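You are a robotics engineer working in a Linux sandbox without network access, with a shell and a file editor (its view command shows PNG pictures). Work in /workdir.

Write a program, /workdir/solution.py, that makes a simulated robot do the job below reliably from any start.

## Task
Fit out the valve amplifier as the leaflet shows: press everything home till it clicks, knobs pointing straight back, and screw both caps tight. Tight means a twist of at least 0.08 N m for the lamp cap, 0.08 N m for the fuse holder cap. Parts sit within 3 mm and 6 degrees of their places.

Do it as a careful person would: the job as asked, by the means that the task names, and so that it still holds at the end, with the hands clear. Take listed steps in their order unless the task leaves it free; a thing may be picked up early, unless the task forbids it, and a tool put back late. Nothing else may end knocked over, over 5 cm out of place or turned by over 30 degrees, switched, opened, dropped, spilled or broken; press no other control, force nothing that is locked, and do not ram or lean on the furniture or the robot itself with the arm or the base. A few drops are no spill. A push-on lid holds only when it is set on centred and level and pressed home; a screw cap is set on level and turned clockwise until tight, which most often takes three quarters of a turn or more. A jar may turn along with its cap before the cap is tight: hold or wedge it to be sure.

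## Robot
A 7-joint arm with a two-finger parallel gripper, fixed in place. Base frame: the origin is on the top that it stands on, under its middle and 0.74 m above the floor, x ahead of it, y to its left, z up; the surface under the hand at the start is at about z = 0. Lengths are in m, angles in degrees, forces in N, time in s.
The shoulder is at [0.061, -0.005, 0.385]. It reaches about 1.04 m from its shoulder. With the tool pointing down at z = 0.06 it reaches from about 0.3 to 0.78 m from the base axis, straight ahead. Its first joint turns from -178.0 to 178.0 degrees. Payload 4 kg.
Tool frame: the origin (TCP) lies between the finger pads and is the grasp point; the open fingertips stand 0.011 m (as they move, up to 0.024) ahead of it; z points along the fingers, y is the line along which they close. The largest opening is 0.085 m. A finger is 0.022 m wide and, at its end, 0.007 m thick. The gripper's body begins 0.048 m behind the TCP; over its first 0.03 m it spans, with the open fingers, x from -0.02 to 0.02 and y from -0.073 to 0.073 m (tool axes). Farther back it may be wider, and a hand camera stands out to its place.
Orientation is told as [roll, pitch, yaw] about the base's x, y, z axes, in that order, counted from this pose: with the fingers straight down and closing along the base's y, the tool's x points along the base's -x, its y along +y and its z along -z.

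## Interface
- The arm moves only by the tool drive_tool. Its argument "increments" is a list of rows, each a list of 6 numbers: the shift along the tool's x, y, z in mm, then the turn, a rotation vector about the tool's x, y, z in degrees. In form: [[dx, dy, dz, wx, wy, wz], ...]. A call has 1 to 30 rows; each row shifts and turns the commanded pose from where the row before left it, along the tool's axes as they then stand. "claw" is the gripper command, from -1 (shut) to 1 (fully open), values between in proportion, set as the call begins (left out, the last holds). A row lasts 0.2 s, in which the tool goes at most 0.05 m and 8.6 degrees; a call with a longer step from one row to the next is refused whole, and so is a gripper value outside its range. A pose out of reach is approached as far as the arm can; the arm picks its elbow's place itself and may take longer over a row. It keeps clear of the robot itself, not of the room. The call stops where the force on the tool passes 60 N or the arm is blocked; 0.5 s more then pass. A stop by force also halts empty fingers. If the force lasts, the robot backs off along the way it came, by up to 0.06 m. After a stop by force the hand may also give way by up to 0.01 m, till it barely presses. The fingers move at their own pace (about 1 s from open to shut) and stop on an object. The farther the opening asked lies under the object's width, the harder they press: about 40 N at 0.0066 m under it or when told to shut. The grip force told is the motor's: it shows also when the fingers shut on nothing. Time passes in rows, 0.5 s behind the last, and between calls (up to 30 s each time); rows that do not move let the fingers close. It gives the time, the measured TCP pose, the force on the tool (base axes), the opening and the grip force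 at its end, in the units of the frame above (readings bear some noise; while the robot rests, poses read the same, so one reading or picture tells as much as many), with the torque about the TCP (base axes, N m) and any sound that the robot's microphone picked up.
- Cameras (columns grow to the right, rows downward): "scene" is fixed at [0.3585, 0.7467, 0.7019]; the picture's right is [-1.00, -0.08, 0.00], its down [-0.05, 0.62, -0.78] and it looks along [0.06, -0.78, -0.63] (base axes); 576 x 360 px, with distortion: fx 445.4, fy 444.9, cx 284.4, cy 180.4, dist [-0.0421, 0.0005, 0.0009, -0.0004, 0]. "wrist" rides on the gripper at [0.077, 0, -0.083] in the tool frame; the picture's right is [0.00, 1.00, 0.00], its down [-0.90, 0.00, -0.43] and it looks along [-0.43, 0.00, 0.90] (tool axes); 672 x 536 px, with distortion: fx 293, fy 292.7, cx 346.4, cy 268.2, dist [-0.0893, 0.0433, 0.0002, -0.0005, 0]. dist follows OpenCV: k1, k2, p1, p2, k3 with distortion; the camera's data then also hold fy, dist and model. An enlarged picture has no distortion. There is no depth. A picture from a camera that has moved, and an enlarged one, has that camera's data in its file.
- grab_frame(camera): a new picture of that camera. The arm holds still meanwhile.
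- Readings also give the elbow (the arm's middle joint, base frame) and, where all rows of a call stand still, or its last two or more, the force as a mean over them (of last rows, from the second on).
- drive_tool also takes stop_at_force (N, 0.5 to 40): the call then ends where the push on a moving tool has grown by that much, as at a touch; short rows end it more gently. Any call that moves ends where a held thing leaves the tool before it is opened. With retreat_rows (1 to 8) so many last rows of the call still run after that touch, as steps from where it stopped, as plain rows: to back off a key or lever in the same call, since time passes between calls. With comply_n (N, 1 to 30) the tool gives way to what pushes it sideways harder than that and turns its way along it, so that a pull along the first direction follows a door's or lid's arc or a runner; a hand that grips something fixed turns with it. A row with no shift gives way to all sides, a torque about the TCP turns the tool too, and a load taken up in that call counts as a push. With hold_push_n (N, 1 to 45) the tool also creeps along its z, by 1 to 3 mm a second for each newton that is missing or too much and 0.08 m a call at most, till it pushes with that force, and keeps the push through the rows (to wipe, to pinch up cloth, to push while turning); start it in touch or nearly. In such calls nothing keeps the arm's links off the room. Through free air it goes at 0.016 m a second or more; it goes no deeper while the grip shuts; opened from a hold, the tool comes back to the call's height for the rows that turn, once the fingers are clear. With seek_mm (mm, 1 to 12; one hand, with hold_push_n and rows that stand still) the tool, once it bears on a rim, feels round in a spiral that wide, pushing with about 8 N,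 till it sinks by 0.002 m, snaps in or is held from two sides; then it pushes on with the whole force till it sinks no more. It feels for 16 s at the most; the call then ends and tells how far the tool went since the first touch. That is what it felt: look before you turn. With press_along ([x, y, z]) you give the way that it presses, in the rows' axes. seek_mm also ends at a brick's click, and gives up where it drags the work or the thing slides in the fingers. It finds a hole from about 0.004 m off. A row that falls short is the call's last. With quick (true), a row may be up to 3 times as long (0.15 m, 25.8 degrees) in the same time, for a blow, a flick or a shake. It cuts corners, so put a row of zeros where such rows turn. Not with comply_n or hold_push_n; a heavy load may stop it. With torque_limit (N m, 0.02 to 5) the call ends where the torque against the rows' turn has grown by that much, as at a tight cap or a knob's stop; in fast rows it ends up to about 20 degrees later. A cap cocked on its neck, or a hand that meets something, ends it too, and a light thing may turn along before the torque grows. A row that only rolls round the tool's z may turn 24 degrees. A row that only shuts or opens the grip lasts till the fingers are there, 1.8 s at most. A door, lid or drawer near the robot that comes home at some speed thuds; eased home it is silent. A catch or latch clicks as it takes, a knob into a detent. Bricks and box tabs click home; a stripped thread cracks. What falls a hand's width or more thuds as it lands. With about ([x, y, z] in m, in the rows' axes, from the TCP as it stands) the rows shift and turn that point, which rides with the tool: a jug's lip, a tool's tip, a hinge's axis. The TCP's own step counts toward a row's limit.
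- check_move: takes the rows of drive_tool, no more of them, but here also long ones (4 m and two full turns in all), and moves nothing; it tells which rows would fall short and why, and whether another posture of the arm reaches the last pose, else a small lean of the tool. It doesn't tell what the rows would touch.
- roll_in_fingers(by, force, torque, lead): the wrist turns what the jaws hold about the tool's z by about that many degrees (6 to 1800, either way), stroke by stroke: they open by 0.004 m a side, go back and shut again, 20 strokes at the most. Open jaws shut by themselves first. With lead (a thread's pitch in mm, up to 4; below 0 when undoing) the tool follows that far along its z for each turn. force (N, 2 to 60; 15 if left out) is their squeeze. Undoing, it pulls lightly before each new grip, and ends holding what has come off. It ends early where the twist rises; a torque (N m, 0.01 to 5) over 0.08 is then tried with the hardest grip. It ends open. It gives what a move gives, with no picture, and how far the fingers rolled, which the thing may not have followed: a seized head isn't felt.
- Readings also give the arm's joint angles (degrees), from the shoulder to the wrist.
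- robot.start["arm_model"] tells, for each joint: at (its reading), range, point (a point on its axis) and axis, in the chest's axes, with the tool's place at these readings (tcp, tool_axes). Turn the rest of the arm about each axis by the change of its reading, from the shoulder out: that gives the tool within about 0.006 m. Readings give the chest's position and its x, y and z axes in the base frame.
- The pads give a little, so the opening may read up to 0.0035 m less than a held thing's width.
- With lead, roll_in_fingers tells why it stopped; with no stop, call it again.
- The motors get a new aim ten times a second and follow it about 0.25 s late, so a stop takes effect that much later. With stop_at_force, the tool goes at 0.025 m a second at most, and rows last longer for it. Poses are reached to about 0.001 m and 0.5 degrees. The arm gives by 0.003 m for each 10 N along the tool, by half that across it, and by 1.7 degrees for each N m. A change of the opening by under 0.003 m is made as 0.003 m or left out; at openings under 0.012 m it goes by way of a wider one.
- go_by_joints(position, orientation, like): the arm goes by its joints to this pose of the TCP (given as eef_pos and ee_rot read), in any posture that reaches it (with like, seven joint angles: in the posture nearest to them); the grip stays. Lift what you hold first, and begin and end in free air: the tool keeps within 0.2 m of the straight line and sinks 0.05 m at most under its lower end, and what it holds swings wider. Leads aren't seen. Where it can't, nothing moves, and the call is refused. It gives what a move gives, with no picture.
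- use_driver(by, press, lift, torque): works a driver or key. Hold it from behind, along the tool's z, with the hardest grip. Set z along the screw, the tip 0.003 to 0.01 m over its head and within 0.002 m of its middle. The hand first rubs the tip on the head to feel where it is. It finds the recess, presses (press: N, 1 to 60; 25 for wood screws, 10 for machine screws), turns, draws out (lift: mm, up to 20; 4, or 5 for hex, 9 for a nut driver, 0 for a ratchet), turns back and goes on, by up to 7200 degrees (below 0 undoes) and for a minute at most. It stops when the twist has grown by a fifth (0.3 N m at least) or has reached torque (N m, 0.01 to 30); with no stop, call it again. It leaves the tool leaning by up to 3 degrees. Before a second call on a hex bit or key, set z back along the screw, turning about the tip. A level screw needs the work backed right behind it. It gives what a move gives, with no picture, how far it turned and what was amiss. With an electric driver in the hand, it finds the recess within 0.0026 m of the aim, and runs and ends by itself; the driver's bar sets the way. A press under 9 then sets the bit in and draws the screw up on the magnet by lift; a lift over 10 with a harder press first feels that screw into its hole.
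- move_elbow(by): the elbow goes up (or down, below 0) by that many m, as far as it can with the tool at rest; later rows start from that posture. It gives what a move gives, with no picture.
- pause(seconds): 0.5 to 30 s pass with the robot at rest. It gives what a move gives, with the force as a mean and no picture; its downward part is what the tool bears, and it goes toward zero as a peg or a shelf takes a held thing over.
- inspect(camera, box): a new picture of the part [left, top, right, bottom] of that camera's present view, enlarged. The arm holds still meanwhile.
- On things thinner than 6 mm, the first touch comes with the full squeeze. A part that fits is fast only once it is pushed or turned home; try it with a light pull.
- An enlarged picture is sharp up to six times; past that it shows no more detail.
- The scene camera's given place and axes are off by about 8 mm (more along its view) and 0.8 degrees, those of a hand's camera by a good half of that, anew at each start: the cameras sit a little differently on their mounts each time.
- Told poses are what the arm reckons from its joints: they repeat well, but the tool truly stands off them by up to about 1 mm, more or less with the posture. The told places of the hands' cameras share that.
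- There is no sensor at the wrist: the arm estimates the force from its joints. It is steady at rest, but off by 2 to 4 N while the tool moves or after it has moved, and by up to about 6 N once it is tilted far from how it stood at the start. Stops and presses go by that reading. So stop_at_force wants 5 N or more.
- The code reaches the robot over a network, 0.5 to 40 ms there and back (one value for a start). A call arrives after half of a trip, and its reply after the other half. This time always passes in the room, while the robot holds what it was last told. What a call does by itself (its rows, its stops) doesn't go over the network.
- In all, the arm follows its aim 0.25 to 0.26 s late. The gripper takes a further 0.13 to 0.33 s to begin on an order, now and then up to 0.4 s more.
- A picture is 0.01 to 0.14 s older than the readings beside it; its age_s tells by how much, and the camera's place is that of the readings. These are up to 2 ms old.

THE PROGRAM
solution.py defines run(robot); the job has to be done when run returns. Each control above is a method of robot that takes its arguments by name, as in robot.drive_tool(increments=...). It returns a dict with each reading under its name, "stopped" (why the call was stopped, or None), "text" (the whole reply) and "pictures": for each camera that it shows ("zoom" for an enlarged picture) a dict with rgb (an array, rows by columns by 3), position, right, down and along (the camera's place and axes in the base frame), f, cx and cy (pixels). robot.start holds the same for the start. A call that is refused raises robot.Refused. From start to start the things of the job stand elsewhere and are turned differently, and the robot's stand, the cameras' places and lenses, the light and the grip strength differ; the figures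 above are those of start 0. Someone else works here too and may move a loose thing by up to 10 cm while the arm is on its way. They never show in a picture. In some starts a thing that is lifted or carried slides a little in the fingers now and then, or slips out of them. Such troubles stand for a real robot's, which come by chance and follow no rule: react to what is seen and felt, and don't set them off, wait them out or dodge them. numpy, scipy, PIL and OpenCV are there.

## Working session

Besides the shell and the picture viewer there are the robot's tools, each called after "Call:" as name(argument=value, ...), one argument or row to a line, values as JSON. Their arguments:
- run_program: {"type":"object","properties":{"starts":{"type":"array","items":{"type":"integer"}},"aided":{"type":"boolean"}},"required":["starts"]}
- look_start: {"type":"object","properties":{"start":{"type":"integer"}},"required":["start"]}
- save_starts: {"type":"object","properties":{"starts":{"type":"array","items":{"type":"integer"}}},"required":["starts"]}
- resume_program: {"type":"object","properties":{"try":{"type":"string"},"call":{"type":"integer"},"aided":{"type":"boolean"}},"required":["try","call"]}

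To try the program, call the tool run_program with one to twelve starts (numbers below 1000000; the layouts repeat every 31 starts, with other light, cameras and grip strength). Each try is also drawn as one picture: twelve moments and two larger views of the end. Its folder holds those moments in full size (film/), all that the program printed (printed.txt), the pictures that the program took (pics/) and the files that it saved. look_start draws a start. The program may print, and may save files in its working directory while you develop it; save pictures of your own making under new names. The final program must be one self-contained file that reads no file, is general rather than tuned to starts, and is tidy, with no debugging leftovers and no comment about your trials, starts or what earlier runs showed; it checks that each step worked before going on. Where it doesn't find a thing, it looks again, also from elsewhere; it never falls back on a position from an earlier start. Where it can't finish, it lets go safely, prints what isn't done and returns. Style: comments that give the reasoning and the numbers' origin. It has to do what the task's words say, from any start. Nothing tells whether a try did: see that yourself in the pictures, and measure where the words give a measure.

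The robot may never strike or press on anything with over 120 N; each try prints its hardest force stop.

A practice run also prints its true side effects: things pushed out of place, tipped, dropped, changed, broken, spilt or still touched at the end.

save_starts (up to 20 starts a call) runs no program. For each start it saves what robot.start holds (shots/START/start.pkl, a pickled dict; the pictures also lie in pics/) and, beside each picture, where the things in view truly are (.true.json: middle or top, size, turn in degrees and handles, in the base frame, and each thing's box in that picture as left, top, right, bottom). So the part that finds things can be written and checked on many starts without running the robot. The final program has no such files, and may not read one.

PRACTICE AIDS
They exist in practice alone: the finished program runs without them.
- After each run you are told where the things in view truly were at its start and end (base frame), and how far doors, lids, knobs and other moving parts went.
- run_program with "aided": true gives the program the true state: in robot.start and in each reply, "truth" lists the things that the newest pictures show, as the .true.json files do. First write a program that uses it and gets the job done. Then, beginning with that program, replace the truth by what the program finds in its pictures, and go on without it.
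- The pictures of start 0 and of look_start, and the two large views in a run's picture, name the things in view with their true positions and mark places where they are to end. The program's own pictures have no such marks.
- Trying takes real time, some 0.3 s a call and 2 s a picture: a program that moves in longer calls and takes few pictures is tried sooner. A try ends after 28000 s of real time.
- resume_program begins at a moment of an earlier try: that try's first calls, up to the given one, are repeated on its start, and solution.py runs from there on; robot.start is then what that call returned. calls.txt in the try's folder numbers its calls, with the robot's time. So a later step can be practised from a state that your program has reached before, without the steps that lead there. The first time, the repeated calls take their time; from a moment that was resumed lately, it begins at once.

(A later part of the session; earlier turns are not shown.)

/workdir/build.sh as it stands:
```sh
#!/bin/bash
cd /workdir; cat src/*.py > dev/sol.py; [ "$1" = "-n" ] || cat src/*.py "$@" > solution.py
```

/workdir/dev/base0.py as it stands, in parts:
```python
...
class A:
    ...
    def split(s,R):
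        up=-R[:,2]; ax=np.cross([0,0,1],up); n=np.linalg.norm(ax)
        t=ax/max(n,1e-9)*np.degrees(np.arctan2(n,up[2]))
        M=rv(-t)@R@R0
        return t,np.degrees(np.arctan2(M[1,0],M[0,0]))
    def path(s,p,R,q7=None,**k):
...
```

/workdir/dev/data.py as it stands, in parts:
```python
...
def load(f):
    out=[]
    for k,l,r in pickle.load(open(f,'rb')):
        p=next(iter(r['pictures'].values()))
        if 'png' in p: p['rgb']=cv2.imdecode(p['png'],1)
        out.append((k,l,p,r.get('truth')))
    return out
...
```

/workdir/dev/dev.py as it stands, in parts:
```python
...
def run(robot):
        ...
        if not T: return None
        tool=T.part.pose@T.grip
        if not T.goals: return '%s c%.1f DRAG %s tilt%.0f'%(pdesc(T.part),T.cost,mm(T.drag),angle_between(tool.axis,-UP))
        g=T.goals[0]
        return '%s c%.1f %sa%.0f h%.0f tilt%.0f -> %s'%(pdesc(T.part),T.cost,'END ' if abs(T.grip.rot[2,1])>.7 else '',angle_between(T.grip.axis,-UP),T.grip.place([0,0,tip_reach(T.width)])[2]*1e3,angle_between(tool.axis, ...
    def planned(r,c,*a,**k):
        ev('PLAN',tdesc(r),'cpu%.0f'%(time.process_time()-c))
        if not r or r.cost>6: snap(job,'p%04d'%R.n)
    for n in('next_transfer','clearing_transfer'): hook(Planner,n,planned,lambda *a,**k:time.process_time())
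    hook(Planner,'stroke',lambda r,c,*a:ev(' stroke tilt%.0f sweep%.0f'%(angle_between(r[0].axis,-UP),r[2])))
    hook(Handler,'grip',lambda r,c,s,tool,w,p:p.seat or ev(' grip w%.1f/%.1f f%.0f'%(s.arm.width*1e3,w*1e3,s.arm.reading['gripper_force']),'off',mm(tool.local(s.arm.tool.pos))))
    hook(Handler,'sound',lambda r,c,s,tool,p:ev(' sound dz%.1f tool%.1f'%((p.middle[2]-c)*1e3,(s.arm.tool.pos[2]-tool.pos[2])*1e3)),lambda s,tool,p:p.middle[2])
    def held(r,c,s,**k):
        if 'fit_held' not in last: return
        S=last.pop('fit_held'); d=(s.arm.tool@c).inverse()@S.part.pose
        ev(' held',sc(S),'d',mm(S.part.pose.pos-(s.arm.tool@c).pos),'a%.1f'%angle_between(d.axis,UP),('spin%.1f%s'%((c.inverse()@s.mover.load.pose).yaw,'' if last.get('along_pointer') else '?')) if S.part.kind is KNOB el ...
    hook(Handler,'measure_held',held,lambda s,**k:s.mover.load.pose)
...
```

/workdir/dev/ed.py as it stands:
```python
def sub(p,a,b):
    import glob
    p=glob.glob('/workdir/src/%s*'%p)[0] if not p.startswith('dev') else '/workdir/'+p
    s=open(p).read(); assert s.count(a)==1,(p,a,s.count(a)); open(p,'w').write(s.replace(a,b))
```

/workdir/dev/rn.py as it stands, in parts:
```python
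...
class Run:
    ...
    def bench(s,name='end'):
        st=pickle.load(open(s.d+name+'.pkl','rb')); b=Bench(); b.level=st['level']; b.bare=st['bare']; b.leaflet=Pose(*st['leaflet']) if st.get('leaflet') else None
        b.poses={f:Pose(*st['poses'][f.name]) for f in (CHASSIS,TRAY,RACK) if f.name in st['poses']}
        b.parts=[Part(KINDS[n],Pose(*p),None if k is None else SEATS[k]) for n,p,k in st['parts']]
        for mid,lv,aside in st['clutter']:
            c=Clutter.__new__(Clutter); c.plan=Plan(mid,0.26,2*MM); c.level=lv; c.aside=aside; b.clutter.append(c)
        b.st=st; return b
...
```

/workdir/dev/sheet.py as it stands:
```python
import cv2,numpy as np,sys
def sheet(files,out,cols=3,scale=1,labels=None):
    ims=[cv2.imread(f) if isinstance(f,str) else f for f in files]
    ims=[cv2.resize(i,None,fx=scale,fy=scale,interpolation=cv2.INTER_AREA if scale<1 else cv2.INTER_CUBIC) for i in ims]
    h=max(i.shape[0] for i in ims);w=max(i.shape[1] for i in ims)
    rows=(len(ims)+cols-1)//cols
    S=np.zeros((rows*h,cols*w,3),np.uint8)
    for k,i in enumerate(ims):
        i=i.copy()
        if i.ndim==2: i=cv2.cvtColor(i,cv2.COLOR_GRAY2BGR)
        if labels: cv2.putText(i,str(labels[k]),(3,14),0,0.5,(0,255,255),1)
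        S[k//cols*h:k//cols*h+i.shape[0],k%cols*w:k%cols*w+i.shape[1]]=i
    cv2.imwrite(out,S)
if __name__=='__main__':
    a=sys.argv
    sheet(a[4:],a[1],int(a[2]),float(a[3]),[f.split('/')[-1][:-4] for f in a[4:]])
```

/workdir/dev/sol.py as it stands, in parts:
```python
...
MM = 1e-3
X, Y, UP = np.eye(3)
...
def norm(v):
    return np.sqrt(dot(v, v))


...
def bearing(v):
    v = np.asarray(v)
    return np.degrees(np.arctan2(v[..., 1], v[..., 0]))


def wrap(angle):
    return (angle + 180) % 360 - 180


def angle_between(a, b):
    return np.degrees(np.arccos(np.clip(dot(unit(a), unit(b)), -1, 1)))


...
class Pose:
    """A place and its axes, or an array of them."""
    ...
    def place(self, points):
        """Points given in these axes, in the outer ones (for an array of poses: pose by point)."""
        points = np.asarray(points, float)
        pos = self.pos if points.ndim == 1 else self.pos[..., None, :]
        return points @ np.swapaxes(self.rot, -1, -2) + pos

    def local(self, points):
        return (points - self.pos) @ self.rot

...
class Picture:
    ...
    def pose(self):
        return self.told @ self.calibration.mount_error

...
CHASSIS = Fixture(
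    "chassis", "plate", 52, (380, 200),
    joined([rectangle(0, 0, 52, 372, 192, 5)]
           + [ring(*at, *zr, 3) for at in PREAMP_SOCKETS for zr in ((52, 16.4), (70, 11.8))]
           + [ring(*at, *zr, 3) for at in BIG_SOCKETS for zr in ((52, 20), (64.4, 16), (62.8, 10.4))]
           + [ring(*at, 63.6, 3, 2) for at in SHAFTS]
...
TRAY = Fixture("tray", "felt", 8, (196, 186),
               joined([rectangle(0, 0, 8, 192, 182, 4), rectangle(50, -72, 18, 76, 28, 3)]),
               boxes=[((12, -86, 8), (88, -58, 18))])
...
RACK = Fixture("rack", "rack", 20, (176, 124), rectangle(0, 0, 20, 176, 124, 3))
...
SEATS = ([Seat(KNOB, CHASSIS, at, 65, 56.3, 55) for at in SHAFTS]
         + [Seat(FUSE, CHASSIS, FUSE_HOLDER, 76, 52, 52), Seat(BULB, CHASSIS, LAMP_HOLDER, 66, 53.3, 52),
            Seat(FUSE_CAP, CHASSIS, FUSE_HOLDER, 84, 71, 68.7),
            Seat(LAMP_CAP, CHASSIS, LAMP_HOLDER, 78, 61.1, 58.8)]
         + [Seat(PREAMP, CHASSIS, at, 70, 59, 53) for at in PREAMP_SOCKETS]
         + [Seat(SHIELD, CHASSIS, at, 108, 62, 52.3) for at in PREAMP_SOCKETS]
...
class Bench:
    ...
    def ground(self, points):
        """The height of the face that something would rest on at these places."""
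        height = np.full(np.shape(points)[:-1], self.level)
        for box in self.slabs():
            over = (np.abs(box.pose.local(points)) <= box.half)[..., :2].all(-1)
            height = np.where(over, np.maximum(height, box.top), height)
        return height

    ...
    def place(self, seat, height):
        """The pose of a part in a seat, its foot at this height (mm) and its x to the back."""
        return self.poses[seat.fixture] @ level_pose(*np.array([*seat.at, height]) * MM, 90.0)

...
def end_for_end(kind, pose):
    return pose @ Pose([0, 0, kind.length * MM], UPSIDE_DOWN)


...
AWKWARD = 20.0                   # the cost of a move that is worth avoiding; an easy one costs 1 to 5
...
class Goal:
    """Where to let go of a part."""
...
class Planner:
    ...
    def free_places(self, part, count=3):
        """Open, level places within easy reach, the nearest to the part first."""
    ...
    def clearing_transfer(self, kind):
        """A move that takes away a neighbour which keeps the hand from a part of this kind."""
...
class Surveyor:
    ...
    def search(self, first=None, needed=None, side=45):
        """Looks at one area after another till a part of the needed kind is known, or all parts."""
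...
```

```bash
cd /workdir; ls runs/031_start121 | head -30; grep -n -E "^ *(385|389|390|391|392|397|398|399)\b" runs/031_start121/calls.txt | cut -c1-600; grep -E "^(35[0-9]|36[0-9]|37[0-9]|38[0-4]) " runs/031_start121/log.txt | cut -c1-170; grep -E "^(429|43[0-9]|476|477|478|479|48[0-9]|49[0-9]) " runs/031_start121/log.txt | cut -c1-170
```

```text
calls.txt
end.pkl
ev.txt
film
film.png
log.txt
p0255.pkl
p0277.pkl
p0703.pkl
pics
printed.txt
s0099.pkl
s0428.pkl
s0475.pkl
solution.py
t0405.pkl
t0452.pkl
t0808.pkl
385:385 605.5 s drive_tool
389:389 612.5 s drive_tool
390:390 616.0 s drive_tool
391:391 617.6 s drive_tool
392:392 621.2 s drive_tool
397:397 629.2 s drive_tool
398:398 631.4 s drive_tool
399:399 634.9 s drive_tool
350 drive incre=1 claw=-0.81 t 528.7 [213.8, 50.7, 103.6] [-1, -31, -120] F [0.9, 2.4, 0.4] Tz 0.07 w 20.3 48 q [41, 45, 4, 134, 15, 31, 7]  
351 drive incre=15 t 532.4 [214.1, 45.6, 103.5] [0, -30, 135] F [2.1, 2.3, -0.8] Tz -0.01 w 20.3 49 q [-16, 45, -2, 140, -34, 25, 3]  
352 drive incre=1 claw=-0.22 t 533.5 [213.5, 44.6, 104.5] [-1, -30, 135] F [1.2, -0.2, -1.8] Tz -0.09 w 33.3 0 q [-17, 45, -3, 140, -34, 25, 4]  
353 drive incre=15 t 537.0 [213.3, 51.2, 104.4] [0, -30, -120] F [1.1, 1.8, -1.0] Tz -0.1 w 33.3 0 q [42, 44, 4, 135, 15, 30, 7]  
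354 drive incre=2 t 537.9 [214.3, 50.5, 103.8] [0, -30, -120] F [2.5, 0.6, -2.6] Tz -0.11 w 33.3 0 q [41, 44, 4, 135, 15, 30, 7]  
355 drive incre=1 claw=-0.81 t 539.2 [213.6, 50.6, 103.0] [0, -30, -120] F [1.0, 0.9, -1.2] Tz -0.12 w 20.8 49 q [41, 45, 4, 135, 15, 30, 7]  
356 drive incre=15 t 542.8 [213.9, 45.7, 102.6] [-1, -30, 135] F [-0.5, 1.3, -2.0] Tz -0.08 w 20.8 49 q [-16, 45, -2, 140, -34, 25, 4]  
357 drive incre=1 claw=-0.22 t 543.9 [213.2, 44.6, 104.8] [-1, -30, 135] F [0.0, -0.4, -2.4] Tz -0.13 w 32.8 0 q [-16, 45, -2, 140, -34, 26, 4]  
358 drive incre=15 t 547.4 [214.2, 50.2, 103.1] [0, -30, -120] F [0.8, 0.9, -2.7] Tz -0.02 w 32.8 0 q [42, 44, 5, 135, 15, 30, 8]  
359 drive incre=2 t 548.3 [213.8, 50.7, 103.6] [0, -30, -120] F [1.5, 1.3, -1.3] Tz -0.02 w 32.8 0 q [42, 44, 5, 135, 15, 30, 8]  
360 drive incre=1 claw=-0.81 t 549.6 [213.7, 50.6, 103.7] [0, -30, -120] F [1.8, 1.4, -1.5] Tz 0.01 w 20.3 49 q [42, 44, 5, 135, 15, 30, 7]  
361 drive incre=15 t 553.1 [213.8, 45.7, 103.4] [0, -30, 135] F [2.2, -0.4, -0.1] Tz 0.05 w 20.3 49 q [-16, 45, -2, 140, -34, 26, 4]  
362 drive incre=1 claw=-0.22 t 554.4 [213.3, 44.9, 104.4] [0, -30, 135] F [0.4, -0.2, -1.1] Tz -0.02 w 33.3 0 q [-16, 44, -2, 140, -34, 26, 4]  
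363 drive incre=15 t 558.0 [213.1, 50.9, 103.1] [0, -30, -120] F [1.7, 0.3, -1.1] Tz 0.01 w 33.3 0 q [41, 44, 4, 135, 16, 30, 6]  
364 drive incre=2 t 558.9 [213.6, 50.4, 102.7] [0, -30, -120] F [0.3, 2.3, -2.0] Tz 0.12 w 33.3 0 q [41, 44, 4, 135, 16, 30, 7]  
365 drive incre=1 claw=-0.81 t 560.4 [213.4, 50.6, 102.7] [0, -30, -120] F [-1.1, 2.6, -1.4] Tz 0.14 w 20.8 49 q [41, 44, 4, 135, 16, 30, 7]  
366 drive incre=15 t 563.9 [213.9, 45.8, 102.6] [0, -30, 135] F [2.2, 1.4, -2.3] Tz 0.05 w 20.8 49 q [-16, 45, -2, 140, -35, 26, 4]  
367 drive incre=1 claw=-0.22 t 565.0 [213.8, 45.8, 104.6] [0, -30, 135] F [-1.1, 1.1, -1.9] Tz -0.15 w 32.8 0 q [-16, 44, -1, 140, -34, 26, 4]  
368 drive incre=15 t 568.5 [213.4, 50.3, 103.4] [-1, -30, -120] F [2.1, 1.1, -0.6] Tz -0.15 w 32.8 0 q [41, 44, 4, 135, 16, 30, 7]  
369 drive incre=1 claw=-0.81 t 569.9 [213.3, 50.2, 102.4] [-1, -30, -120] F [3.2, 0.4, -1.5] Tz -0.04 w 20.3 49 q [41, 45, 4, 135, 16, 30, 7]  
370 drive incre=15 t 573.4 [213.7, 45.9, 102.1] [-1, -30, 135] F [-0.5, 4.8, -7.4] Tz -0.01 w 20.3 49 q [-16, 45, -2, 140, -35, 26, 5]  
371 drive incre=1 claw=-0.22 t 574.9 [213.8, 45.9, 102.1] [-1, -30, 135] F [-0.8, -0.1, -2.3] Tz -0.08 w 33.3 0 q [-16, 45, -2, 140, -35, 26, 5]  
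372 drive incre=15 t 578.4 [213.6, 48.9, 104.6] [0, -31, -120] F [0.4, 0.7, -1.5] Tz 0.0 w 33.3 0 q [41, 44, 4, 135, 16, 30, 7]  
373 drive incre=2 t 579.3 [213.4, 50.2, 103.9] [0, -31, -120] F [1.3, -0.2, -0.7] Tz 0.07 w 33.3 0 q [42, 45, 4, 135, 16, 30, 7]  
374 drive incre=2 t 580.2 [213.8, 50.7, 102.3] [0, -30, -120] F [1.4, 0.0, -1.2] Tz -0.01 w 33.3 0 q [42, 45, 4, 135, 16, 29, 6]  
375 drive incre=1 claw=-0.81 t 581.7 [213.8, 50.7, 102.4] [-1, -30, -120] F [0.2, 0.6, -0.1] Tz 0.04 w 20.8 48 q [41, 44, 4, 135, 16, 30, 7]  
376 drive incre=15 t 585.2 [214.0, 45.6, 102.3] [-1, -30, 135] F [1.4, 5.0, -5.2] Tz 0.04 w 20.8 49 q [-17, 45, -3, 140, -34, 25, 3]  
377 drive incre=1 claw=-0.22 t 586.6 [213.5, 45.1, 103.6] [0, -30, 135] F [0.4, 0.3, -2.6] Tz -0.02 w 32.8 0 q [-16, 45, -2, 140, -34, 25, 3]  
378 drive incre=15 t 590.1 [212.7, 50.6, 102.4] [-1, -31, -120] F [0.5, 1.4, -0.2] Tz -0.02 w 32.8 0 q [41, 45, 4, 135, 15, 30, 7]  
379 drive incre=2 t 591.0 [214.1, 50.3, 103.2] [-1, -30, -120] F [0.0, 1.1, -0.7] Tz 0.08 w 32.8 0 q [41, 44, 4, 135, 16, 30, 7]  
380 drive incre=1 claw=-0.81 t 592.3 [213.7, 50.6, 103.3] [-1, -30, -120] F [-1.5, 3.0, -1.2] Tz 0.04 w 20.3 49 q [41, 44, 4, 135, 15, 30, 7]  
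381 drive incre=15 t 595.8 [214.3, 45.5, 103.2] [0, -30, 135] F [0.9, 2.3, 1.2] Tz 0.09 w 20.3 49 q [-16, 45, -2, 140, -33, 25, 3]  
382 drive incre=1 claw=-0.22 t 597.1 [213.5, 44.8, 103.3] [0, -30, 135] F [0.8, 0.0, -1.6] Tz -0.01 w 33.3 0 q [-16, 45, -2, 140, -33, 25, 3]  
383 drive incre=15 t 600.6 [213.7, 50.7, 102.4] [0, -30, -120] F [0.3, -0.8, -1.3] Tz -0.05 w 33.3 0 q [42, 45, 5, 135, 16, 30, 7]  
384 drive incre=1 claw=-0.81 t 602.0 [213.5, 50.8, 102.5] [0, -30, -120] F [0.5, 0.0, -1.8] Tz -0.11 w 20.8 49 q [42, 45, 5, 135, 15, 30, 7]  
429 drive incre=1 claw=-0.22 t 681.3 [213.7, -17.2, 211.4] [20, 17, -8] F [-2.2, -0.2, 0.7] Tz -0.04 w 32.8 0 q [-27, 19, 6, 139, -18, 47, -144]  
430 drive incre=30 t 687.9 [211.7, 34.3, 153.8] [10, -29, -153] F [1.5, 0.5, -1.0] Tz 0.04 w 32.8 0 q [0, 44, -42, 134, 40, 53, -47]  
431 drive incre=4 t 689.2 [214.9, 50.7, 143.9] [-1, -31, -120] F [2.4, -0.7, -0.8] Tz -0.03 w 32.8 0 q [4, 49, -48, 133, 47, 57, -33]  
432 go_by  t 691.8 [215.1, 50.9, 144.8] [-1, -31, -120] F [0.2, 0.4, -2.3] Tz -0.05 w 32.8 0 q [34, 37, -5, 134, 21, 40, 1]  
433 drive incre=6 stop_=7.0 t 693.5 [214.4, 50.3, 116.3] [0, -30, -120] F [-0.1, 0.0, 0.5] Tz 0.11 w 32.8 0 q [36, 42, -3, 135, 23, 34, -2]  
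434 drive incre=2 stop_=7.0 t 694.4 [214.5, 50.3, 109.4] [-1, -30, -120] F [1.4, 2.1, 0.2] Tz 0.12 w 32.8 0 q [36, 43, -3, 135, 23, 33, -1]  
435 drive incre=2 stop_=7.0 t 695.3 [214.4, 50.6, 104.5] [-1, -30, -120] F [-0.1, -0.2, 0.9] Tz 0.12 w 32.8 0 q [36, 44, -3, 135, 23, 32, -2]  
436 drive incre=1 claw=-0.81 t 696.6 [214.1, 50.8, 104.5] [-1, -30, -120] F [-1.8, 2.0, 0.4] Tz 0.12 w 20.3 49 q [36, 44, -3, 135, 23, 32, -2]  
437 drive incre=15 hold_=6 t 700.6 [204.7, 54.3, 105.9] [0, -32, 136] F [-12.6, 17.1, 7.0] Tz -0.08 w 9.9 19 q [-21, 46, -10, 140, -25, 24, -7]  
438 drive incre=2 hold_=2 t 701.6 [204.4, 54.1, 107.1] [-1, -32, 136] F [-11.7, 19.9, 2.8] Tz -0.06 w 6.1 4 q [-21, 46, -10, 140, -25, 24, -7]  
439 drive incre=1 claw=-0.22 t 704.1 [203.9, 54.5, 107.3] [-1, -32, 136] F [-0.5, -1.7, -2.3] Tz -0.1 w 33.3 0 q [-21, 46, -10, 140, -25, 24, -6]  
476 drive incre=1 claw=-0.22 t 768.9 [212.8, -19.9, 210.9] [20, 17, -8] F [-0.7, -0.7, -0.1] Tz -0.12 w 33.6 0 q [-27, 20, 6, 138, -18, 47, -144]  
477 drive incre=30 t 775.5 [217.4, 32.8, 147.8] [9, -21, -159] F [-0.3, 1.1, -1.2] Tz 0.14 w 33.6 0 q [-3, 39, -39, 138, 42, 44, -51]  
478 drive incre=5 t 777.0 [219.9, 57.0, 137.4] [0, -22, -120] F [-0.9, -1.4, 0.5] Tz 0.03 w 33.6 0 q [2, 44, -46, 138, 52, 47, -34]  
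479 go_by  t 779.5 [219.3, 57.8, 137.3] [-1, -22, -120] F [-0.3, -0.1, -2.3] Tz 0.09 w 33.6 0 q [32, 34, -5, 139, 23, 30, 2]  
480 drive incre=6 stop_=7.0 t 781.2 [219.0, 57.3, 108.2] [0, -22, -120] F [-0.2, 1.2, -0.2] Tz 0.17 w 33.6 0 q [34, 40, -2, 140, 26, 23, -1]  
481 drive incre=2 stop_=7.0 t 782.1 [219.4, 57.6, 102.5] [0, -22, -120] F [0.2, -0.1, -0.9] Tz 0.12 w 33.6 0 q [34, 41, -1, 140, 26, 22, -2]  
482 drive incre=2 stop_=7.0 t 783.0 [219.0, 57.8, 96.2] [0, -23, -121] F [0.3, 1.2, -0.4] Tz 0.07 w 33.6 0 q [36, 42, 0, 140, 26, 21, -3]  
483 drive incre=1 claw=-0.81 t 784.4 [219.3, 59.1, 96.3] [0, -23, -121] F [0.1, 1.9, 1.2] Tz -0.14 w 20.3 50 q [35, 42, -1, 139, 26, 21, -3]  
484 drive incre=13 hold_=6 t 787.6 [223.6, 40.6, 93.7] [0, -23, 150] F [0.2, 2.0, 3.9] Tz 0.18 w 20.3 48 q [-12, 44, -9, 140, -13, 17, -13]  
485 drive incre=2 hold_=2 t 788.5 [223.6, 40.6, 93.7] [0, -23, 150] F [-0.1, 2.0, 1.7] Tz 0.11 w 20.3 49 q [-12, 44, -9, 141, -13, 17, -13]  
486 drive incre=1 claw=-0.22 t 789.6 [224.3, 40.1, 92.8] [0, -23, 150] F [0.3, 2.1, -0.8] Tz 0.08 w 33.3 0 q [-12, 44, -9, 140, -13, 17, -13]  
487 drive incre=13 t 792.7 [218.8, 58.2, 96.6] [0, -22, -120] F [0.3, 1.0, -1.2] Tz 0.01 w 33.3 0 q [35, 42, -1, 140, 26, 21, -2]  
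488 drive incre=2 t 793.6 [219.8, 57.3, 96.5] [-1, -22, -120] F [-0.1, 1.6, -1.0] Tz 0.1 w 33.3 0 q [35, 42, -1, 140, 26, 21, -2]  
489 drive incre=2 t 794.5 [219.0, 58.1, 96.4] [0, -22, -120] F [1.0, 1.4, -1.5] Tz -0.08 w 33.3 0 q [35, 42, 0, 140, 26, 20, -2]  
490 drive incre=1 claw=-0.81 t 795.9 [218.7, 58.4, 96.5] [-1, -22, -120] F [-0.3, 2.5, -0.3] Tz -0.04 w 20.3 49 q [35, 42, 0, 140, 26, 20, -2]  
491 drive incre=13 t 799.0 [224.2, 40.6, 97.1] [0, -22, 150] F [0.0, 2.9, -2.0] Tz 0.12 w 20.3 49 q [-11, 42, -9, 141, -14, 17, -13]  
492 drive incre=1 claw=-0.22 t 800.1 [223.7, 40.0, 97.2] [0, -22, 150] F [-0.6, 0.6, -0.6] Tz 0.0 w 33.3 0 q [-11, 42, -9, 141, -14, 17, -13]  
493 drive incre=13 t 803.2 [218.9, 58.0, 97.6] [0, -22, -120] F [1.2, 1.3, -1.1] Tz 0.04 w 33.3 0 q [35, 42, 0, 140, 26, 20, -1]  
494 drive incre=2 t 804.1 [219.9, 57.4, 96.4] [0, -22, -120] F [0.7, -0.1, 0.4] Tz 0.05 w 33.3 0 q [35, 42, 0, 140, 26, 20, -1]  
495 drive incre=2 t 805.0 [218.9, 58.2, 96.4] [0, -23, -120] F [0.0, 1.7, -1.3] Tz -0.04 w 33.3 0 q [35, 42, 0, 140, 25, 21, -1]  
496 drive incre=1 claw=-0.81 t 806.5 [218.6, 58.3, 96.4] [-1, -23, -120] F [-1.4, 1.7, -0.9] Tz -0.11 w 20.3 49 q [35, 42, 0, 140, 25, 21, -1]  
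497 drive incre=13 t 809.6 [224.2, 40.5, 96.6] [0, -22, 150] F [2.0, 4.1, -1.2] Tz 0.33 w 20.3 49 q [-11, 43, -9, 141, -14, 17, -12]  
498 drive incre=1 claw=-0.22 t 811.0 [223.5, 40.0, 96.6] [0, -22, 150] F [0.9, 0.3, -1.1] Tz 0.04 w 33.3 0 q [-11, 43, -9, 141, -14, 17, -12]  
499 drive incre=13 t 814.1 [219.7, 58.3, 97.2] [-1, -22, -120] F [-1.1, 0.9, 0.7] Tz 0.05 w 33.3 0 q [35, 42, 0, 140, 25, 21, 0]  
```

```bash
cd /workdir/dev; cat c1.py; cat k6.py; cat k7.py; cat rn.py
```

```text
import glob,re,numpy as np,pickle,sys
from rn import *
rows=[]
for d in sorted(glob.glob('/workdir/runs/%s_*/'%(sys.argv[1] if len(sys.argv)>1 else '02[4678]'))):
    if not os.path.exists(d+'end.pkl'): continue
    name='%d:%s'%(int(d.split('/')[-2][:3]),d.split('start')[-1][:-1]); st=pickle.load(open(d+'end.pkl','rb')); ch=Pose(*st['poses']['chassis'])
    on=False
    for l in open(d+'log.txt'):
        if '# == seat' in l: seat=SEATS[int(l.split()[3])]
        if '#  stroke' in l: on=True; tilt,sweep=map(int,re.findall(r'\d+',l)); R=[]; continue
        if on and '#  screwed' in l:
            on=False; axis=ch.place([*np.array(seat.at)*MM,0]); tw=[];tz=[];yw=[]
            for a,b in zip(R,R[1:]):
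                if a[3]>20 and b[3]<10:
                    T=lambda r:r[2]+np.cross(r[0]-axis,r[1])[2]
                    tw.append(T(a)-T(b)); tz.append(T(a))
            rows.append((name,seat.kind.name,tilt,sweep,tw,tz))
        m=re.search(r't [\d.]+ (\[.*?\]) (\[.*?\]) F (\[.*?\]) Tz (\S+) w (\S+) (\S+)',l)
        if on and m: R.append((np.array(eval(m[1]))*MM,np.array(eval(m[3])),float(m[4]),float(m[6])))
pickle.dump(rows,open('c1.pkl','wb'))
for n,k,t,s,tw,tz in rows: print(n,k[:4],'t%d s%d'%(t,s),s*len(tw),' '.join('%d'%(x*100) for x in tw))
from rn import *
from p2 import tdesc
for a in sys.argv[1:]:
    r,name,k=a.split('/'); R=Run(r); b=R.bench(name); seat=SEATS[int(k)]; pl=Planner(b)
    for p in b.loose(seat.kind): print(a,p.middle.round(3),round(bearing(p.pose.axis)),round(angle_between(p.pose.axis,UP)))
    for k in range(5):
        t=time.time(); T=pl.next_transfer(seat,20) or pl.clearing_transfer(seat.kind) or pl.next_transfer(seat,40); print('  ',tdesc(T),'t%.0f'%(time.time()-t))
        if not T: break
        if not T.goals: T.part.pose=T.part.pose.shifted(T.drag); continue
        part=T.part; b.parts.remove(part); g,tool=pl.placing(Part(part.kind,T.grip.inverse()),T.width,T.goals); b.parts.append(part); part.pose=g.pose
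        if g.seat is seat: break
        pl.detours+=1
from rn import *
for a in sys.argv[1:]:
    r,name,k=a.split('/'); R=Run(r); b=R.bench(name); seat=SEATS[int(k)]; pl=Planner(b)
    part=b.loose(seat.kind)[0]; print(a,'local',(b.poses[CHASSIS].local(part.middle)*1e3).round(), 'liftable',pl.liftable(part,None))
    S=b.solids(part); d=np.array([s.distance(part.middle) for s in S]); print(' near',[(type(S[i]).__name__,round(d[i]*1e3),(S[i].half*1e3).round().tolist()) for i in np.argsort(d)[:5]], 'clutter',distance_to(b.clutter,part.middle[None]))
    for gr in (side_grips(part.kind),end_grips(part.kind)):
        if not len(gr.cost): continue
        tools=gr.tools(part.pose); ok=(askew(tools)<36)&(tools.axis[...,2]<-0.3); w=(gr.width[:,None]+0*SPINS)[ok]; tl=tools[ok]
        if not len(tl): continue
        c=pl.rate(tl,w,part); g=hand_gaps(S,tl,w+4*MM,6*MM,-np.inf); g2=hand_gaps(S,tl,w+1*MM,6*MM,-np.inf); pc=posture(tl)[1]
        print(' n',len(tl),'finite',np.isfinite(c).sum(),'min',c.min().round(1),'best gap',(g.max()*1e3).round(1),(g2.max()*1e3).round(1),'reachable',np.isfinite(pc).sum(),'gap among reachable',(g[np.isfinite(pc)].max(initial=-1)*1e3).round(1))
from sol import *
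import pickle,glob,json,os,time,sys
from sheet import sheet
CAMERA_MOUNT = Pose([0.077, 0, -0.083], about(Y, -25.47) @ about(UP, 90))
KINDS={k.name:k for k in SEARCH_ORDER}
def rundir(r): return glob.glob('/workdir/runs/%03d_start%s/'%(int(r.split(':')[0]),r.split(':')[1] if ':' in r else '*'))[0]
class Run:
    def __init__(s,r):
        s.d=rundir(r); f=s.d+'end.pkl'
        if not os.path.exists(f): f=sorted(glob.glob(s.d+'[spt][0-9]*.pkl'),key=lambda x:x[-8:])[-1]
        s.st=pickle.load(open(f,'rb')); s.cal=Calibration(Pose(*s.st["mount"]) if "mount" in s.st else CAMERA_MOUNT,Pose(*s.st["err"]),s.st["plate"])
        files=sorted([f for f in glob.glob(s.d+'pics/*.png') if not os.path.basename(f).startswith('000')],key=lambda f:int(os.path.basename(f).split('_')[0]))
        calls=[int(l.split()[0]) for l in open(s.d+'calls.txt') if l.split()[-1] in('inspect','grab_frame')]
        mine=[int(l.split()[0]) for l in open(s.d+'log.txt') if l.split()[-1] in('inspect','grab_frame')]
        s.files=dict(zip(mine,files[len(files)-len(mine):] if len(files)>len(mine) else files))
    def pic(s,n,margin=3*MM):
        d=json.load(open(s.files[n][:-3]+'json')); d['rgb']=cv2.imread(s.files[n])[...,::-1]
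        return Picture(d,s.cal,s.st['widths'].get(n,0.085),margin)
    def bench(s,name='end'):
        st=pickle.load(open(s.d+name+'.pkl','rb')); b=Bench(); b.level=st['level']; b.bare=st['bare']; b.leaflet=Pose(*st['leaflet']) if st.get('leaflet') else None
        b.poses={f:Pose(*st['poses'][f.name]) for f in (CHASSIS,TRAY,RACK) if f.name in st['poses']}
        b.parts=[Part(KINDS[n],Pose(*p),None if k is None else SEATS[k]) for n,p,k in st['parts']]
        for mid,lv,aside in st['clutter']:
            c=Clutter.__new__(Clutter); c.plan=Plan(mid,0.26,2*MM); c.level=lv; c.aside=aside; b.clutter.append(c)
        b.st=st; return b
def bgr(P): return P.rgb[...,::-1].copy()
def dots(im,P,pts,col=(0,0,255),r=10):
    for u,v in P.project(pts): cv2.circle(im,(int(u*16),int(v*16)),r,col,-1,cv2.LINE_AA,4)
    return im
def draw(im,P,part,col=(0,0,255)):
    pts,_=part_edges(part.kind,[])(P,part.pose); return dots(im,P,part.pose.place(pts),col,14)
if __name__=='__main__':
    # rn.py cols scale run:start n n n run:start n n ...
    ims=[];lab=[]
    for a in sys.argv[3:]:
        if ':' in a: R=Run(a); name=a
        else:
            n=max([k for k in R.files if k<=int(a)] or [min(R.files)]); ims.append(R.files[n]); lab.append('%s #%d'%(name,n))
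    sheet(ims,'/workdir/view/a.png',int(sys.argv[1]),float(sys.argv[2]),lab)
```

```bash
cd /workdir/dev; cat > c2.py <<'E'
import glob,re,numpy as np,pickle,sys
from rn import *
# per cap: grip force, side force & drift of the last strokes
for d in sorted(glob.glob('/workdir/runs/%s_*/'%sys.argv[1])):
    if not os.path.exists(d+'end.pkl'): continue
    name='%d:%s'%(int(d.split('/')[-2][:3]),d.split('start')[-1][:-1]); st=pickle.load(open(d+'end.pkl','rb')); ch=Pose(*st['poses']['chassis'])
    on=False
    for l in open(d+'log.txt'):
        if '# == seat' in l: seat=SEATS[int(l.split()[3])]
        if '#  stroke' in l: on=True; tilt,sweep=map(int,re.findall(r'\d+',l)); R=[]; continue
        if on and ('#  screwed' in l or 'TROUBLE' in l):
            on=False; axis=ch.place([*np.array(seat.at)*MM,0]); S=[]
            for a,b in zip(R,R[1:]):
                if a[4] and not b[4]:
                    T=lambda r:r[2]+np.cross(r[0]-axis,r[1])[2]
                    S.append((T(a)-T(b),a[0],a[1],a[3]))
            if len(S)<6: continue
            ref=np.median([s[1] for s in S[1:6]],0); k0=int(1040/sweep-0.5)
            print(name,seat.kind.name[:4],'t%d s%d g%d'%(tilt,sweep,S[1][3]),sweep*len(S),' '.join('%d/%dmm/%dN'%(s[0]*100,norm((s[1]-ref)[:2])*1e3,norm(s[2][:2])) for s in S[k0:][:6]))
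        m=re.search(r't [\d.]+ (\[.*?\]) (\[.*?\]) F (\[.*?\]) Tz (\S+) w (\S+) (\S+)',l)
        if on and m: R.append((np.array(eval(m[1]))*MM,np.array(eval(m[3])),float(m[4]),float(m[6]),float(m[5])<26))
E
python3 c2.py '0[23][179]'
```

```text
21:10 fuse t23 s105 g43 1260 2/0mm/5N 34/0mm/3N 30/0mm/1N
21:10 lamp t22 s105 g43 1260 -12/0mm/3N 25/0mm/1N 21/0mm/0N
21:13 fuse t30 s105 g38 1260 2/0mm/8N 17/2mm/10N 21/2mm/2N
21:13 lamp t22 s90 g37 1260 9/0mm/0N 20/0mm/3N 20/1mm/3N
21:17 fuse t22 s105 g45 2205 1/0mm/4N 28/0mm/5N 24/0mm/4N 37/0mm/3N 24/0mm/7N 41/0mm/1N
21:17 fuse t22 s105 g43 2205 23/0mm/5N 23/0mm/3N 29/0mm/5N 21/0mm/3N 27/0mm/7N 34/0mm/5N
21:17 fuse t22 s105 g43 2205 28/0mm/3N 17/0mm/5N 27/0mm/3N 27/2mm/3N 26/0mm/3N 30/0mm/5N
21:17 fuse t22 s105 g43 2205 26/0mm/3N 36/0mm/7N 21/0mm/1N 22/1mm/5N 19/1mm/7N 31/1mm/3N
21:17 fuse t22 s105 g42 2205 25/0mm/4N 25/1mm/6N 36/0mm/5N 40/0mm/4N 16/0mm/6N 32/0mm/5N
21:17 fuse t22 s105 g43 2205 35/0mm/4N 31/0mm/5N 22/0mm/3N 15/0mm/3N 17/0mm/2N 24/0mm/6N
21:17 fuse t22 s105 g42 2205 34/0mm/4N 24/0mm/4N 29/0mm/3N 22/0mm/4N 31/0mm/4N 25/0mm/5N
21:17 fuse t22 s105 g43 2205 32/1mm/7N 23/1mm/6N 24/0mm/3N 30/1mm/5N 24/1mm/5N 16/0mm/4N
21:17 fuse t22 s105 g43 2205 41/0mm/3N 28/0mm/5N 22/0mm/4N 29/0mm/6N 27/0mm/6N 28/0mm/5N
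21:17 fuse t22 s105 g42 2205 24/0mm/4N 30/0mm/3N 27/0mm/4N 23/1mm/4N 40/0mm/4N 30/0mm/6N
21:17 fuse t22 s105 g43 2205 21/0mm/4N 35/0mm/2N 31/0mm/3N 22/1mm/4N 22/0mm/5N 21/1mm/1N
21:22 fuse t30 s105 g42 1260 4/0mm/3N 25/3mm/2N 22/3mm/3N
21:22 lamp t22 s105 g42 1365 10/0mm/4N 26/2mm/1N 17/2mm/1N 24/2mm/4N
21:25 fuse t23 s105 g41 1260 0/0mm/8N 31/0mm/6N 45/1mm/4N
21:25 lamp t15 s105 g41 1260 -10/0mm/6N 20/0mm/4N 22/1mm/6N
27:16 fuse t22 s90 g40 1350 4/0mm/6N 29/1mm/5N 31/1mm/6N 25/2mm/5N
27:16 lamp t22 s105 g40 1365 -4/0mm/3N 24/0mm/2N 20/0mm/3N 38/0mm/4N
27:21 fuse t22 s90 g46 1260 18/0mm/2N 37/0mm/4N 24/0mm/3N
27:21 lamp t22 s105 g46 1365 -10/0mm/4N 23/0mm/5N 18/0mm/6N 24/0mm/6N
27:23 fuse t22 s105 g41 1365 0/0mm/3N 22/1mm/4N 30/1mm/2N 30/0mm/3N
27:23 lamp t22 s90 g42 1260 10/0mm/4N 24/0mm/3N 24/0mm/7N
27:24 fuse t22 s105 g43 1260 9/0mm/2N 26/2mm/2N 31/1mm/2N
27:24 lamp t22 s105 g43 1365 8/0mm/3N 26/1mm/0N 25/1mm/1N 24/2mm/0N
27:27 fuse t22 s105 g43 1260 11/0mm/4N 37/0mm/5N 31/0mm/3N
27:27 lamp t15 s105 g43 1365 5/0mm/5N 18/1mm/5N 44/0mm/3N 22/0mm/0N
27:29 fuse t23 s90 g39 1440 13/0mm/4N 2/0mm/1N 36/0mm/1N 26/1mm/3N 37/0mm/4N
27:29 lamp t22 s105 g39 1365 1/0mm/1N 24/0mm/2N 11/0mm/1N 26/0mm/3N
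27:30 fuse t22 s105 g44 1260 16/0mm/1N 28/8mm/12N 32/7mm/12N
27:30 lamp t15 s105 g44 1365 0/0mm/6N 36/1mm/3N 23/0mm/4N 38/1mm/3N
27:47 fuse t23 s90 g44 1530 34/0mm/2N 23/1mm/0N 0/2mm/2N 27/1mm/1N 21/1mm/1N 39/1mm/1N
27:47 lamp t22 s105 g44 1365 0/0mm/4N 27/0mm/4N 21/0mm/4N 20/0mm/5N
29:64 fuse t23 s90 g42 1350 24/1mm/2N 26/1mm/2N 26/2mm/5N 35/1mm/4N
29:64 lamp t22 s105 g43 1365 -21/0mm/3N 21/0mm/5N 21/1mm/6N 27/1mm/4N
29:65 fuse t23 s105 g41 1365 1/1mm/6N 30/0mm/5N 24/0mm/4N 34/0mm/2N
29:65 lamp t22 s105 g41 1365 2/0mm/8N 18/0mm/6N 26/0mm/6N 28/0mm/7N
29:69 fuse t22 s105 g49 1365 2/0mm/4N 23/0mm/2N 26/0mm/5N 33/0mm/1N
29:69 lamp t22 s105 g49 1365 8/0mm/3N 28/0mm/4N 22/0mm/1N 36/0mm/3N
29:70 fuse t23 s90 g40 1350 18/0mm/5N 26/1mm/6N 22/1mm/2N 28/0mm/5N
29:70 lamp t22 s105 g40 1365 3/0mm/5N 32/1mm/4N 29/1mm/4N 18/1mm/3N
29:73 fuse t23 s105 g47 1365 0/0mm/2N 25/3mm/1N 32/3mm/2N 31/2mm/3N
29:73 lamp t22 s105 g46 1365 -3/0mm/1N 21/2mm/1N 27/2mm/4N 17/2mm/5N
29:74 fuse t31 s105 g39 1365 3/0mm/5N 12/2mm/7N 35/2mm/7N 42/6mm/12N
29:74 lamp t22 s75 g39 1275 -1/0mm/7N 27/0mm/8N 21/0mm/6N 26/0mm/5N
29:90 fuse t22 s90 g47 1350 25/0mm/2N 33/1mm/4N 25/0mm/3N 19/0mm/2N
29:90 lamp t22 s105 g47 1365 1/0mm/4N 25/1mm/4N 22/1mm/4N 22/0mm/6N
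31:100 fuse t22 s105 g46 1365 10/0mm/1N 23/0mm/4N 24/1mm/5N 13/0mm/3N
31:100 lamp t22 s105 g46 1365 -1/0mm/4N 27/0mm/6N 24/0mm/6N 41/0mm/3N
31:103 fuse t31 s105 g43 1365 -7/0mm/1N 22/2mm/7N 26/2mm/7N 38/7mm/14N
31:103 lamp t22 s105 g43 1365 1/1mm/5N 28/0mm/5N 34/0mm/4N 28/1mm/2N
31:109 fuse t23 s90 g43 1350 21/0mm/1N 27/1mm/3N 34/0mm/4N 28/1mm/2N
31:109 lamp t22 s105 g43 1365 2/1mm/9N 15/0mm/5N 24/0mm/8N 15/1mm/2N
31:115 fuse t31 s105 g49 1365 3/0mm/5N 34/7mm/12N 21/3mm/5N 24/3mm/6N
31:115 lamp t22 s105 g49 1470 3/0mm/5N -3/0mm/5N 14/0mm/5N 13/1mm/5N 24/1mm/4N
31:121 fuse t30 s105 g49 1260 -1/0mm/2N 9/9mm/16N -5/13mm/21N
31:121 fuse t22 s90 g49 1350 17/0mm/1N 24/0mm/1N 25/0mm/1N 27/0mm/3N
31:121 lamp t22 s105 g49 1365 0/0mm/5N 26/1mm/5N 27/1mm/5N 43/0mm/3N
31:68 fuse t22 s105 g42 1680 6/0mm/2N 32/1mm/0N 28/1mm/1N -3/11mm/22N 28/0mm/2N 33/1mm/1N
31:68 lamp t22 s105 g42 1365 1/0mm/4N 25/0mm/3N 23/0mm/2N 28/0mm/4N
31:99 fuse t22 s105 g38 1365 -9/0mm/3N 22/0mm/1N 39/0mm/4N 34/0mm/4N
31:99 lamp t22 s105 g38 1470 2/0mm/2N 9/1mm/2N 16/0mm/3N 17/1mm/3N 35/1mm/3N
```

```bash
cd /workdir/dev; cat x3.py; for s in 33 35 37 40 44 49 50 58; do echo == $s; grep -n -E "LOST|lost|GAVE|FORCED" ../runs/028_start$s/ev.txt | cut -c1-150 | head -30 | grep -i -E "lost|gave"; done
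```

```text
# experiment: let go of parts in mid-carry, to exercise the recovery
def experiment(job,R):
    arm,mv=job.arm,job.mover
    rng=np.random.default_rng(int(R.start['pictures']['wrist']['rgb'].sum())%100000)
    todo={1,6,7,8,9,10,13,16,18}; now=[None]; drive=Mover.drive; lost=[]
    def dropping(s,poses):
        if s.load and now[0] in todo and len(poses)>12:
            todo.discard(now[0]); k=int(rng.uniform(0.35,0.85)*len(poses))
            drive(s,poses[:k]); R.ev('LETGO',s.load.kind.name,mm(job.handler.held().middle))
            try: arm.follow(poses[k:k+2],claw=float(2*(arm.width+0.012)/FULLY_OPEN-1))
            except Dropped: pass
            arm.call('pause',seconds=1.0)
            raise Dropped('the part slipped out of the fingers',arm.tool.pos)
        drive(s,poses)
    Mover.drive=dropping
    job.surveyor.find_chassis(); job.surveyor.search()
    for k,seat in enumerate(SEATS):
        now[0]=k
        if k in(2,3,4,5,11,12,14,15,17) and False: continue
        try: job.fill(seat); job.done.append(seat)
        except Hopeless as t:
            R.ev('GAVE UP',t); lost.append(k); job.plans=[]
            for step in (job.unload,job.handler.put_down_here):
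                if mv.load:
                    with contextlib.suppress(Trouble): step()
    sys.stdout.write('lost %s\n'%lost)
== 33
149:559 t853 GAVE UP gave up on the bulb
== 35
108:1023 t1444 GAVE UP no knob is to be seen
220:1848 t2772 GAVE UP gave up on the bulb
454:3564 t5670 GAVE UP no shield is to be seen
617:4836 t7908 GAVE UP gave up on the rectifier
== 37
152:560 t823 GAVE UP gave up on the bulb
364:1508 t2258 GAVE UP gave up on the rectifier
== 40
150:566 t854 GAVE UP gave up on the bulb
== 44
127:505 t794 GAVE UP gave up on the knob
225:1574 t2366 GAVE UP no lamp cap is to be seen
515:4604 t7634 GAVE UP no shield is to be seen
641:6002 t10031 GAVE UP no rectifier is to be seen
== 49
== 50
161:1265 t1872 GAVE UP no bulb is to be seen
385:2465 t3739 GAVE UP gave up on the rectifier
== 58
151:578 t842 GAVE UP gave up on the knob
374:1913 t2925 GAVE UP no power valve is to be seen
```

```bash
cd /workdir/dev; cat > k8.py <<'E'
from rn import *
for s in (33,35,37,40,44,50,58):
    R=Run('28:%d'%s); b=R.bench('end'); ch=b.poses[CHASSIS]
    print('==',s,'chassis',(ch.pos*1e3).round()[:2],round(ch.yaw),'tray',(ch.local(b.poses[TRAY].pos)*1e3).round()[:2],'rack',(ch.local(b.poses[RACK].pos)*1e3).round()[:2],'leaflet',(ch.local(b.leaflet.pos)*1e3).round()[:2],round(b.leaflet.yaw-ch.yaw))
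    for p in b.parts:
        if not p.seat: print('  ',p.kind.name,'base',(p.middle*1e3).round(),'local',(ch.local(p.middle)*1e3).round(),'dir',round(wrap(bearing(p.pose.axis)-ch.yaw)),'tilt',round(angle_between(p.pose.axis,UP)))
    L=[l.strip() for l in open(R.d+'ev.txt')]
    for i,l in enumerate(L):
        if 'GAVE UP no' in l:
            print('  ',l,'|',[x for x in L[:i] if 'LETGO' in x][-1])
E
python3 k8.py
```

```text
== 33 chassis [274. 209.] -88 tray [322. -13.] rack [-312.    8.] leaflet [-57. 157.] -5
== 35 chassis [355. -36.] -136 tray [342.  10.] rack [-298.  -22.] leaflet [ 30. 181.] 2
   bulb base [ -18. -357.   19.] local [491. -27.  19.] dir 132 tilt 84
   rectifier base [398. -31.  67.] local [-35.  26.  67.] dir 170 tilt 92
   1023 t1444 GAVE UP no knob is to be seen | 113 t182 LETGO knob (337.1 -138.7 153.3)
   3564 t5670 GAVE UP no shield is to be seen | 2197 t3371 LETGO shield (260.0 -295.9 177.1)
== 37 chassis [288. 263.] -92 tray [327.   2.] rack [-310.  -25.] leaflet [ 45. 166.] 8
   bulb base [ 259. -187.    5.] local [450. -17.   5.] dir -75 tilt 88
   rectifier base [407. 369.  14.] local [-110.  116.   14.] dir 1 tilt 92
== 40 chassis [282. 148.] -93 tray [312.  15.] rack [-324.  -28.] leaflet [-42. 177.] -1
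   bulb base [148.   8.   5.] local [ 147. -126.    5.] dir 35 tilt 86
== 44 chassis [280. 161.] -90 tray [325.  -1.] rack [-318.  -17.] leaflet [108. 154.] 3
   knob base [305.  19.  61.] local [142.  25.  62.] dir 156 tilt 178
   lamp cap base [132. -80.  12.] local [ 241. -148.   12.] dir -91 tilt 87
   shield base [484. 739.  13.] local [-578.  204.   13.] dir -90 tilt 88
   1574 t2366 GAVE UP no lamp cap is to be seen | 657 t1046 LETGO lamp cap (206.6 -17.1 121.8)
   4604 t7634 GAVE UP no shield is to be seen | 1805 t2738 LETGO shield (396.1 130.3 178.4)
   6002 t10031 GAVE UP no rectifier is to be seen | 4762 t7892 LETGO rectifier (365.1 155.6 198.0)
== 50 chassis [320. -20.] -134 tray [326. -14.] rack [-303.  -18.] leaflet [-18. 171.] 2
   rectifier base [ 398. -126.   15.] local [ 21. 130.  15.] dir -179 tilt 91
   1265 t1872 GAVE UP no bulb is to be seen | 373 t552 LETGO bulb (164.8 -351.6 107.2)
== 58 chassis [418.  22.] -135 tray [325.  -0.] rack [-312.   -9.] leaflet [-51. 179.] 5
   power valve base [478.  42.  92.] local [-57.  28.  93.] dir -51 tilt 0
   knob base [412. -61.  60.] local [64. 54. 61.] dir 141 tilt 0
   1913 t2925 GAVE UP no power valve is to be seen | 1399 t2158 LETGO power valve (512.4 62.6 193.0)
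```

```bash
cd /workdir/dev; python3 - <<'E'
from ed import sub
sub('65','''    def next_transfer(self, seat, limit):
        """The next move toward filling a seat: straight there, or by way of a place where the part
        is easier to take. The latter is charged for the further moves that it needs."""
        best, parts = None, sorted(self.bench.loose(seat.kind), key=lambda part: not part.upright)
''','''    def choose(self, seat):
        """The next move toward filling a seat, or None. A part that has fallen onto the chassis
        comes first, before more is built around it."""
        bench, loose = self.bench, self.bench.loose(seat.kind)
        fallen = [part for part in loose if bench.ground(part.middle) > bench.level + 2 * RACK.top * MM]
        return (self.next_transfer(seat, fallen, 2 * AWKWARD) or self.next_transfer(seat, loose, AWKWARD)
                or self.clearing_transfer(seat.kind) or self.next_transfer(seat, loose, 2 * AWKWARD))

    def next_transfer(self, seat, parts, limit):
        """The cheapest move of one of the parts: straight to the seat, or to a place where it is
        easier to take. The latter is charged for the further moves that it needs."""
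        best, parts = None, sorted(parts, key=lambda part: not part.upright)
''')
sub('65','''        for goals, grips, charge in ((self.standing_goals, side_grips, standing),
                                     (self.lying_goals, side_grips, laying), (self.lying_goals, end_grips, laying)):
            if limit > charge + 1 and (part.lying or grips is side_grips):
''','''        ways = [(self.standing_goals, side_grips, standing), (self.lying_goals, side_grips, laying)]
        if part.lying:
            ways.append((self.lying_goals, end_grips, laying))
        elif not part.upright:
            ways.append((self.upside_down_goals, side_grips, laying + 4))
        for goals, grips, charge in ways:
            if limit > charge + 1:
''')
sub('65','''    def lying_goals(self, part):''','''    def upside_down_goals(self, part):
        """Places where a part that stands on its head has more room to be turned over."""
        return [Goal(Pose(point) @ end_for_end(part.kind, Pose())) for point in self.free_places(part)]

    def lying_goals(self, part):''')
sub('90','''        transfer = (planner.next_transfer(seat, AWKWARD) or planner.clearing_transfer(seat.kind)
                    or planner.next_transfer(seat, 2 * AWKWARD))
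''','''        transfer = planner.choose(seat)
''')
E
sed -i 's/T=pl.next_transfer(seat,20) or pl.clearing_transfer(seat.kind) or pl.next_transfer(seat,40)/T=pl.choose(seat)/' k6.py
sed -i "s/for n in('next_transfer','clearing_transfer'): hook(Planner/for n in('choose',): hook(Planner/" dev.py
../build.sh -n; ls ../runs/031_start105/*.pkl | head -20 | xargs -n1 basename | tr '\n' ' '; ls ../runs/028_start44/p0[45]*.pkl | xargs -n1 basename | tr '\n' ' '; python3 k6.py 31:105/s0233/3 31:105/p0340/5 28:44/end/5
```

```text
end.pkl p0309.pkl p0340.pkl p0357.pkl p0373.pkl p0389.pkl p0405.pkl p0421.pkl p0437.pkl p0453.pkl p0469.pkl p0485.pkl p0501.pkl s0114.pkl s0233.pkl s0340.pkl s0357.pkl s0373.pkl s0389.pkl s0405.pkl p0410.pkl p0429.pkl p0448.pkl p0467.pkl p0486.pkl 31:105/s0233/3 [ 0.255 -0.108  0.016] -73 0
31:105/s0233/3 [ 0.298 -0.096  0.017] 37 0
31:105/s0233/3 [0.217 0.155 0.061] 18 180
   knob c8.9 a165 h10 tilt15 -> lay t3
   knob c0.5 a15 h7 tilt15 -> seat t0
31:105/p0340/5 [0.224 0.161 0.061] 34 180
   knob c10.4 a165 h10 tilt15 -> lay t2
   knob c13.0 a165 h10 tilt15 -> lay t3
   knob c17.0 a165 h10 tilt15 -> lay t3
   knob c21.0 a165 h10 tilt15 -> lay t6
   knob c25.0 a165 h10 tilt15 -> lay t3
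28:44/end/5 [0.305 0.019 0.061] 66 178
   None t6
```

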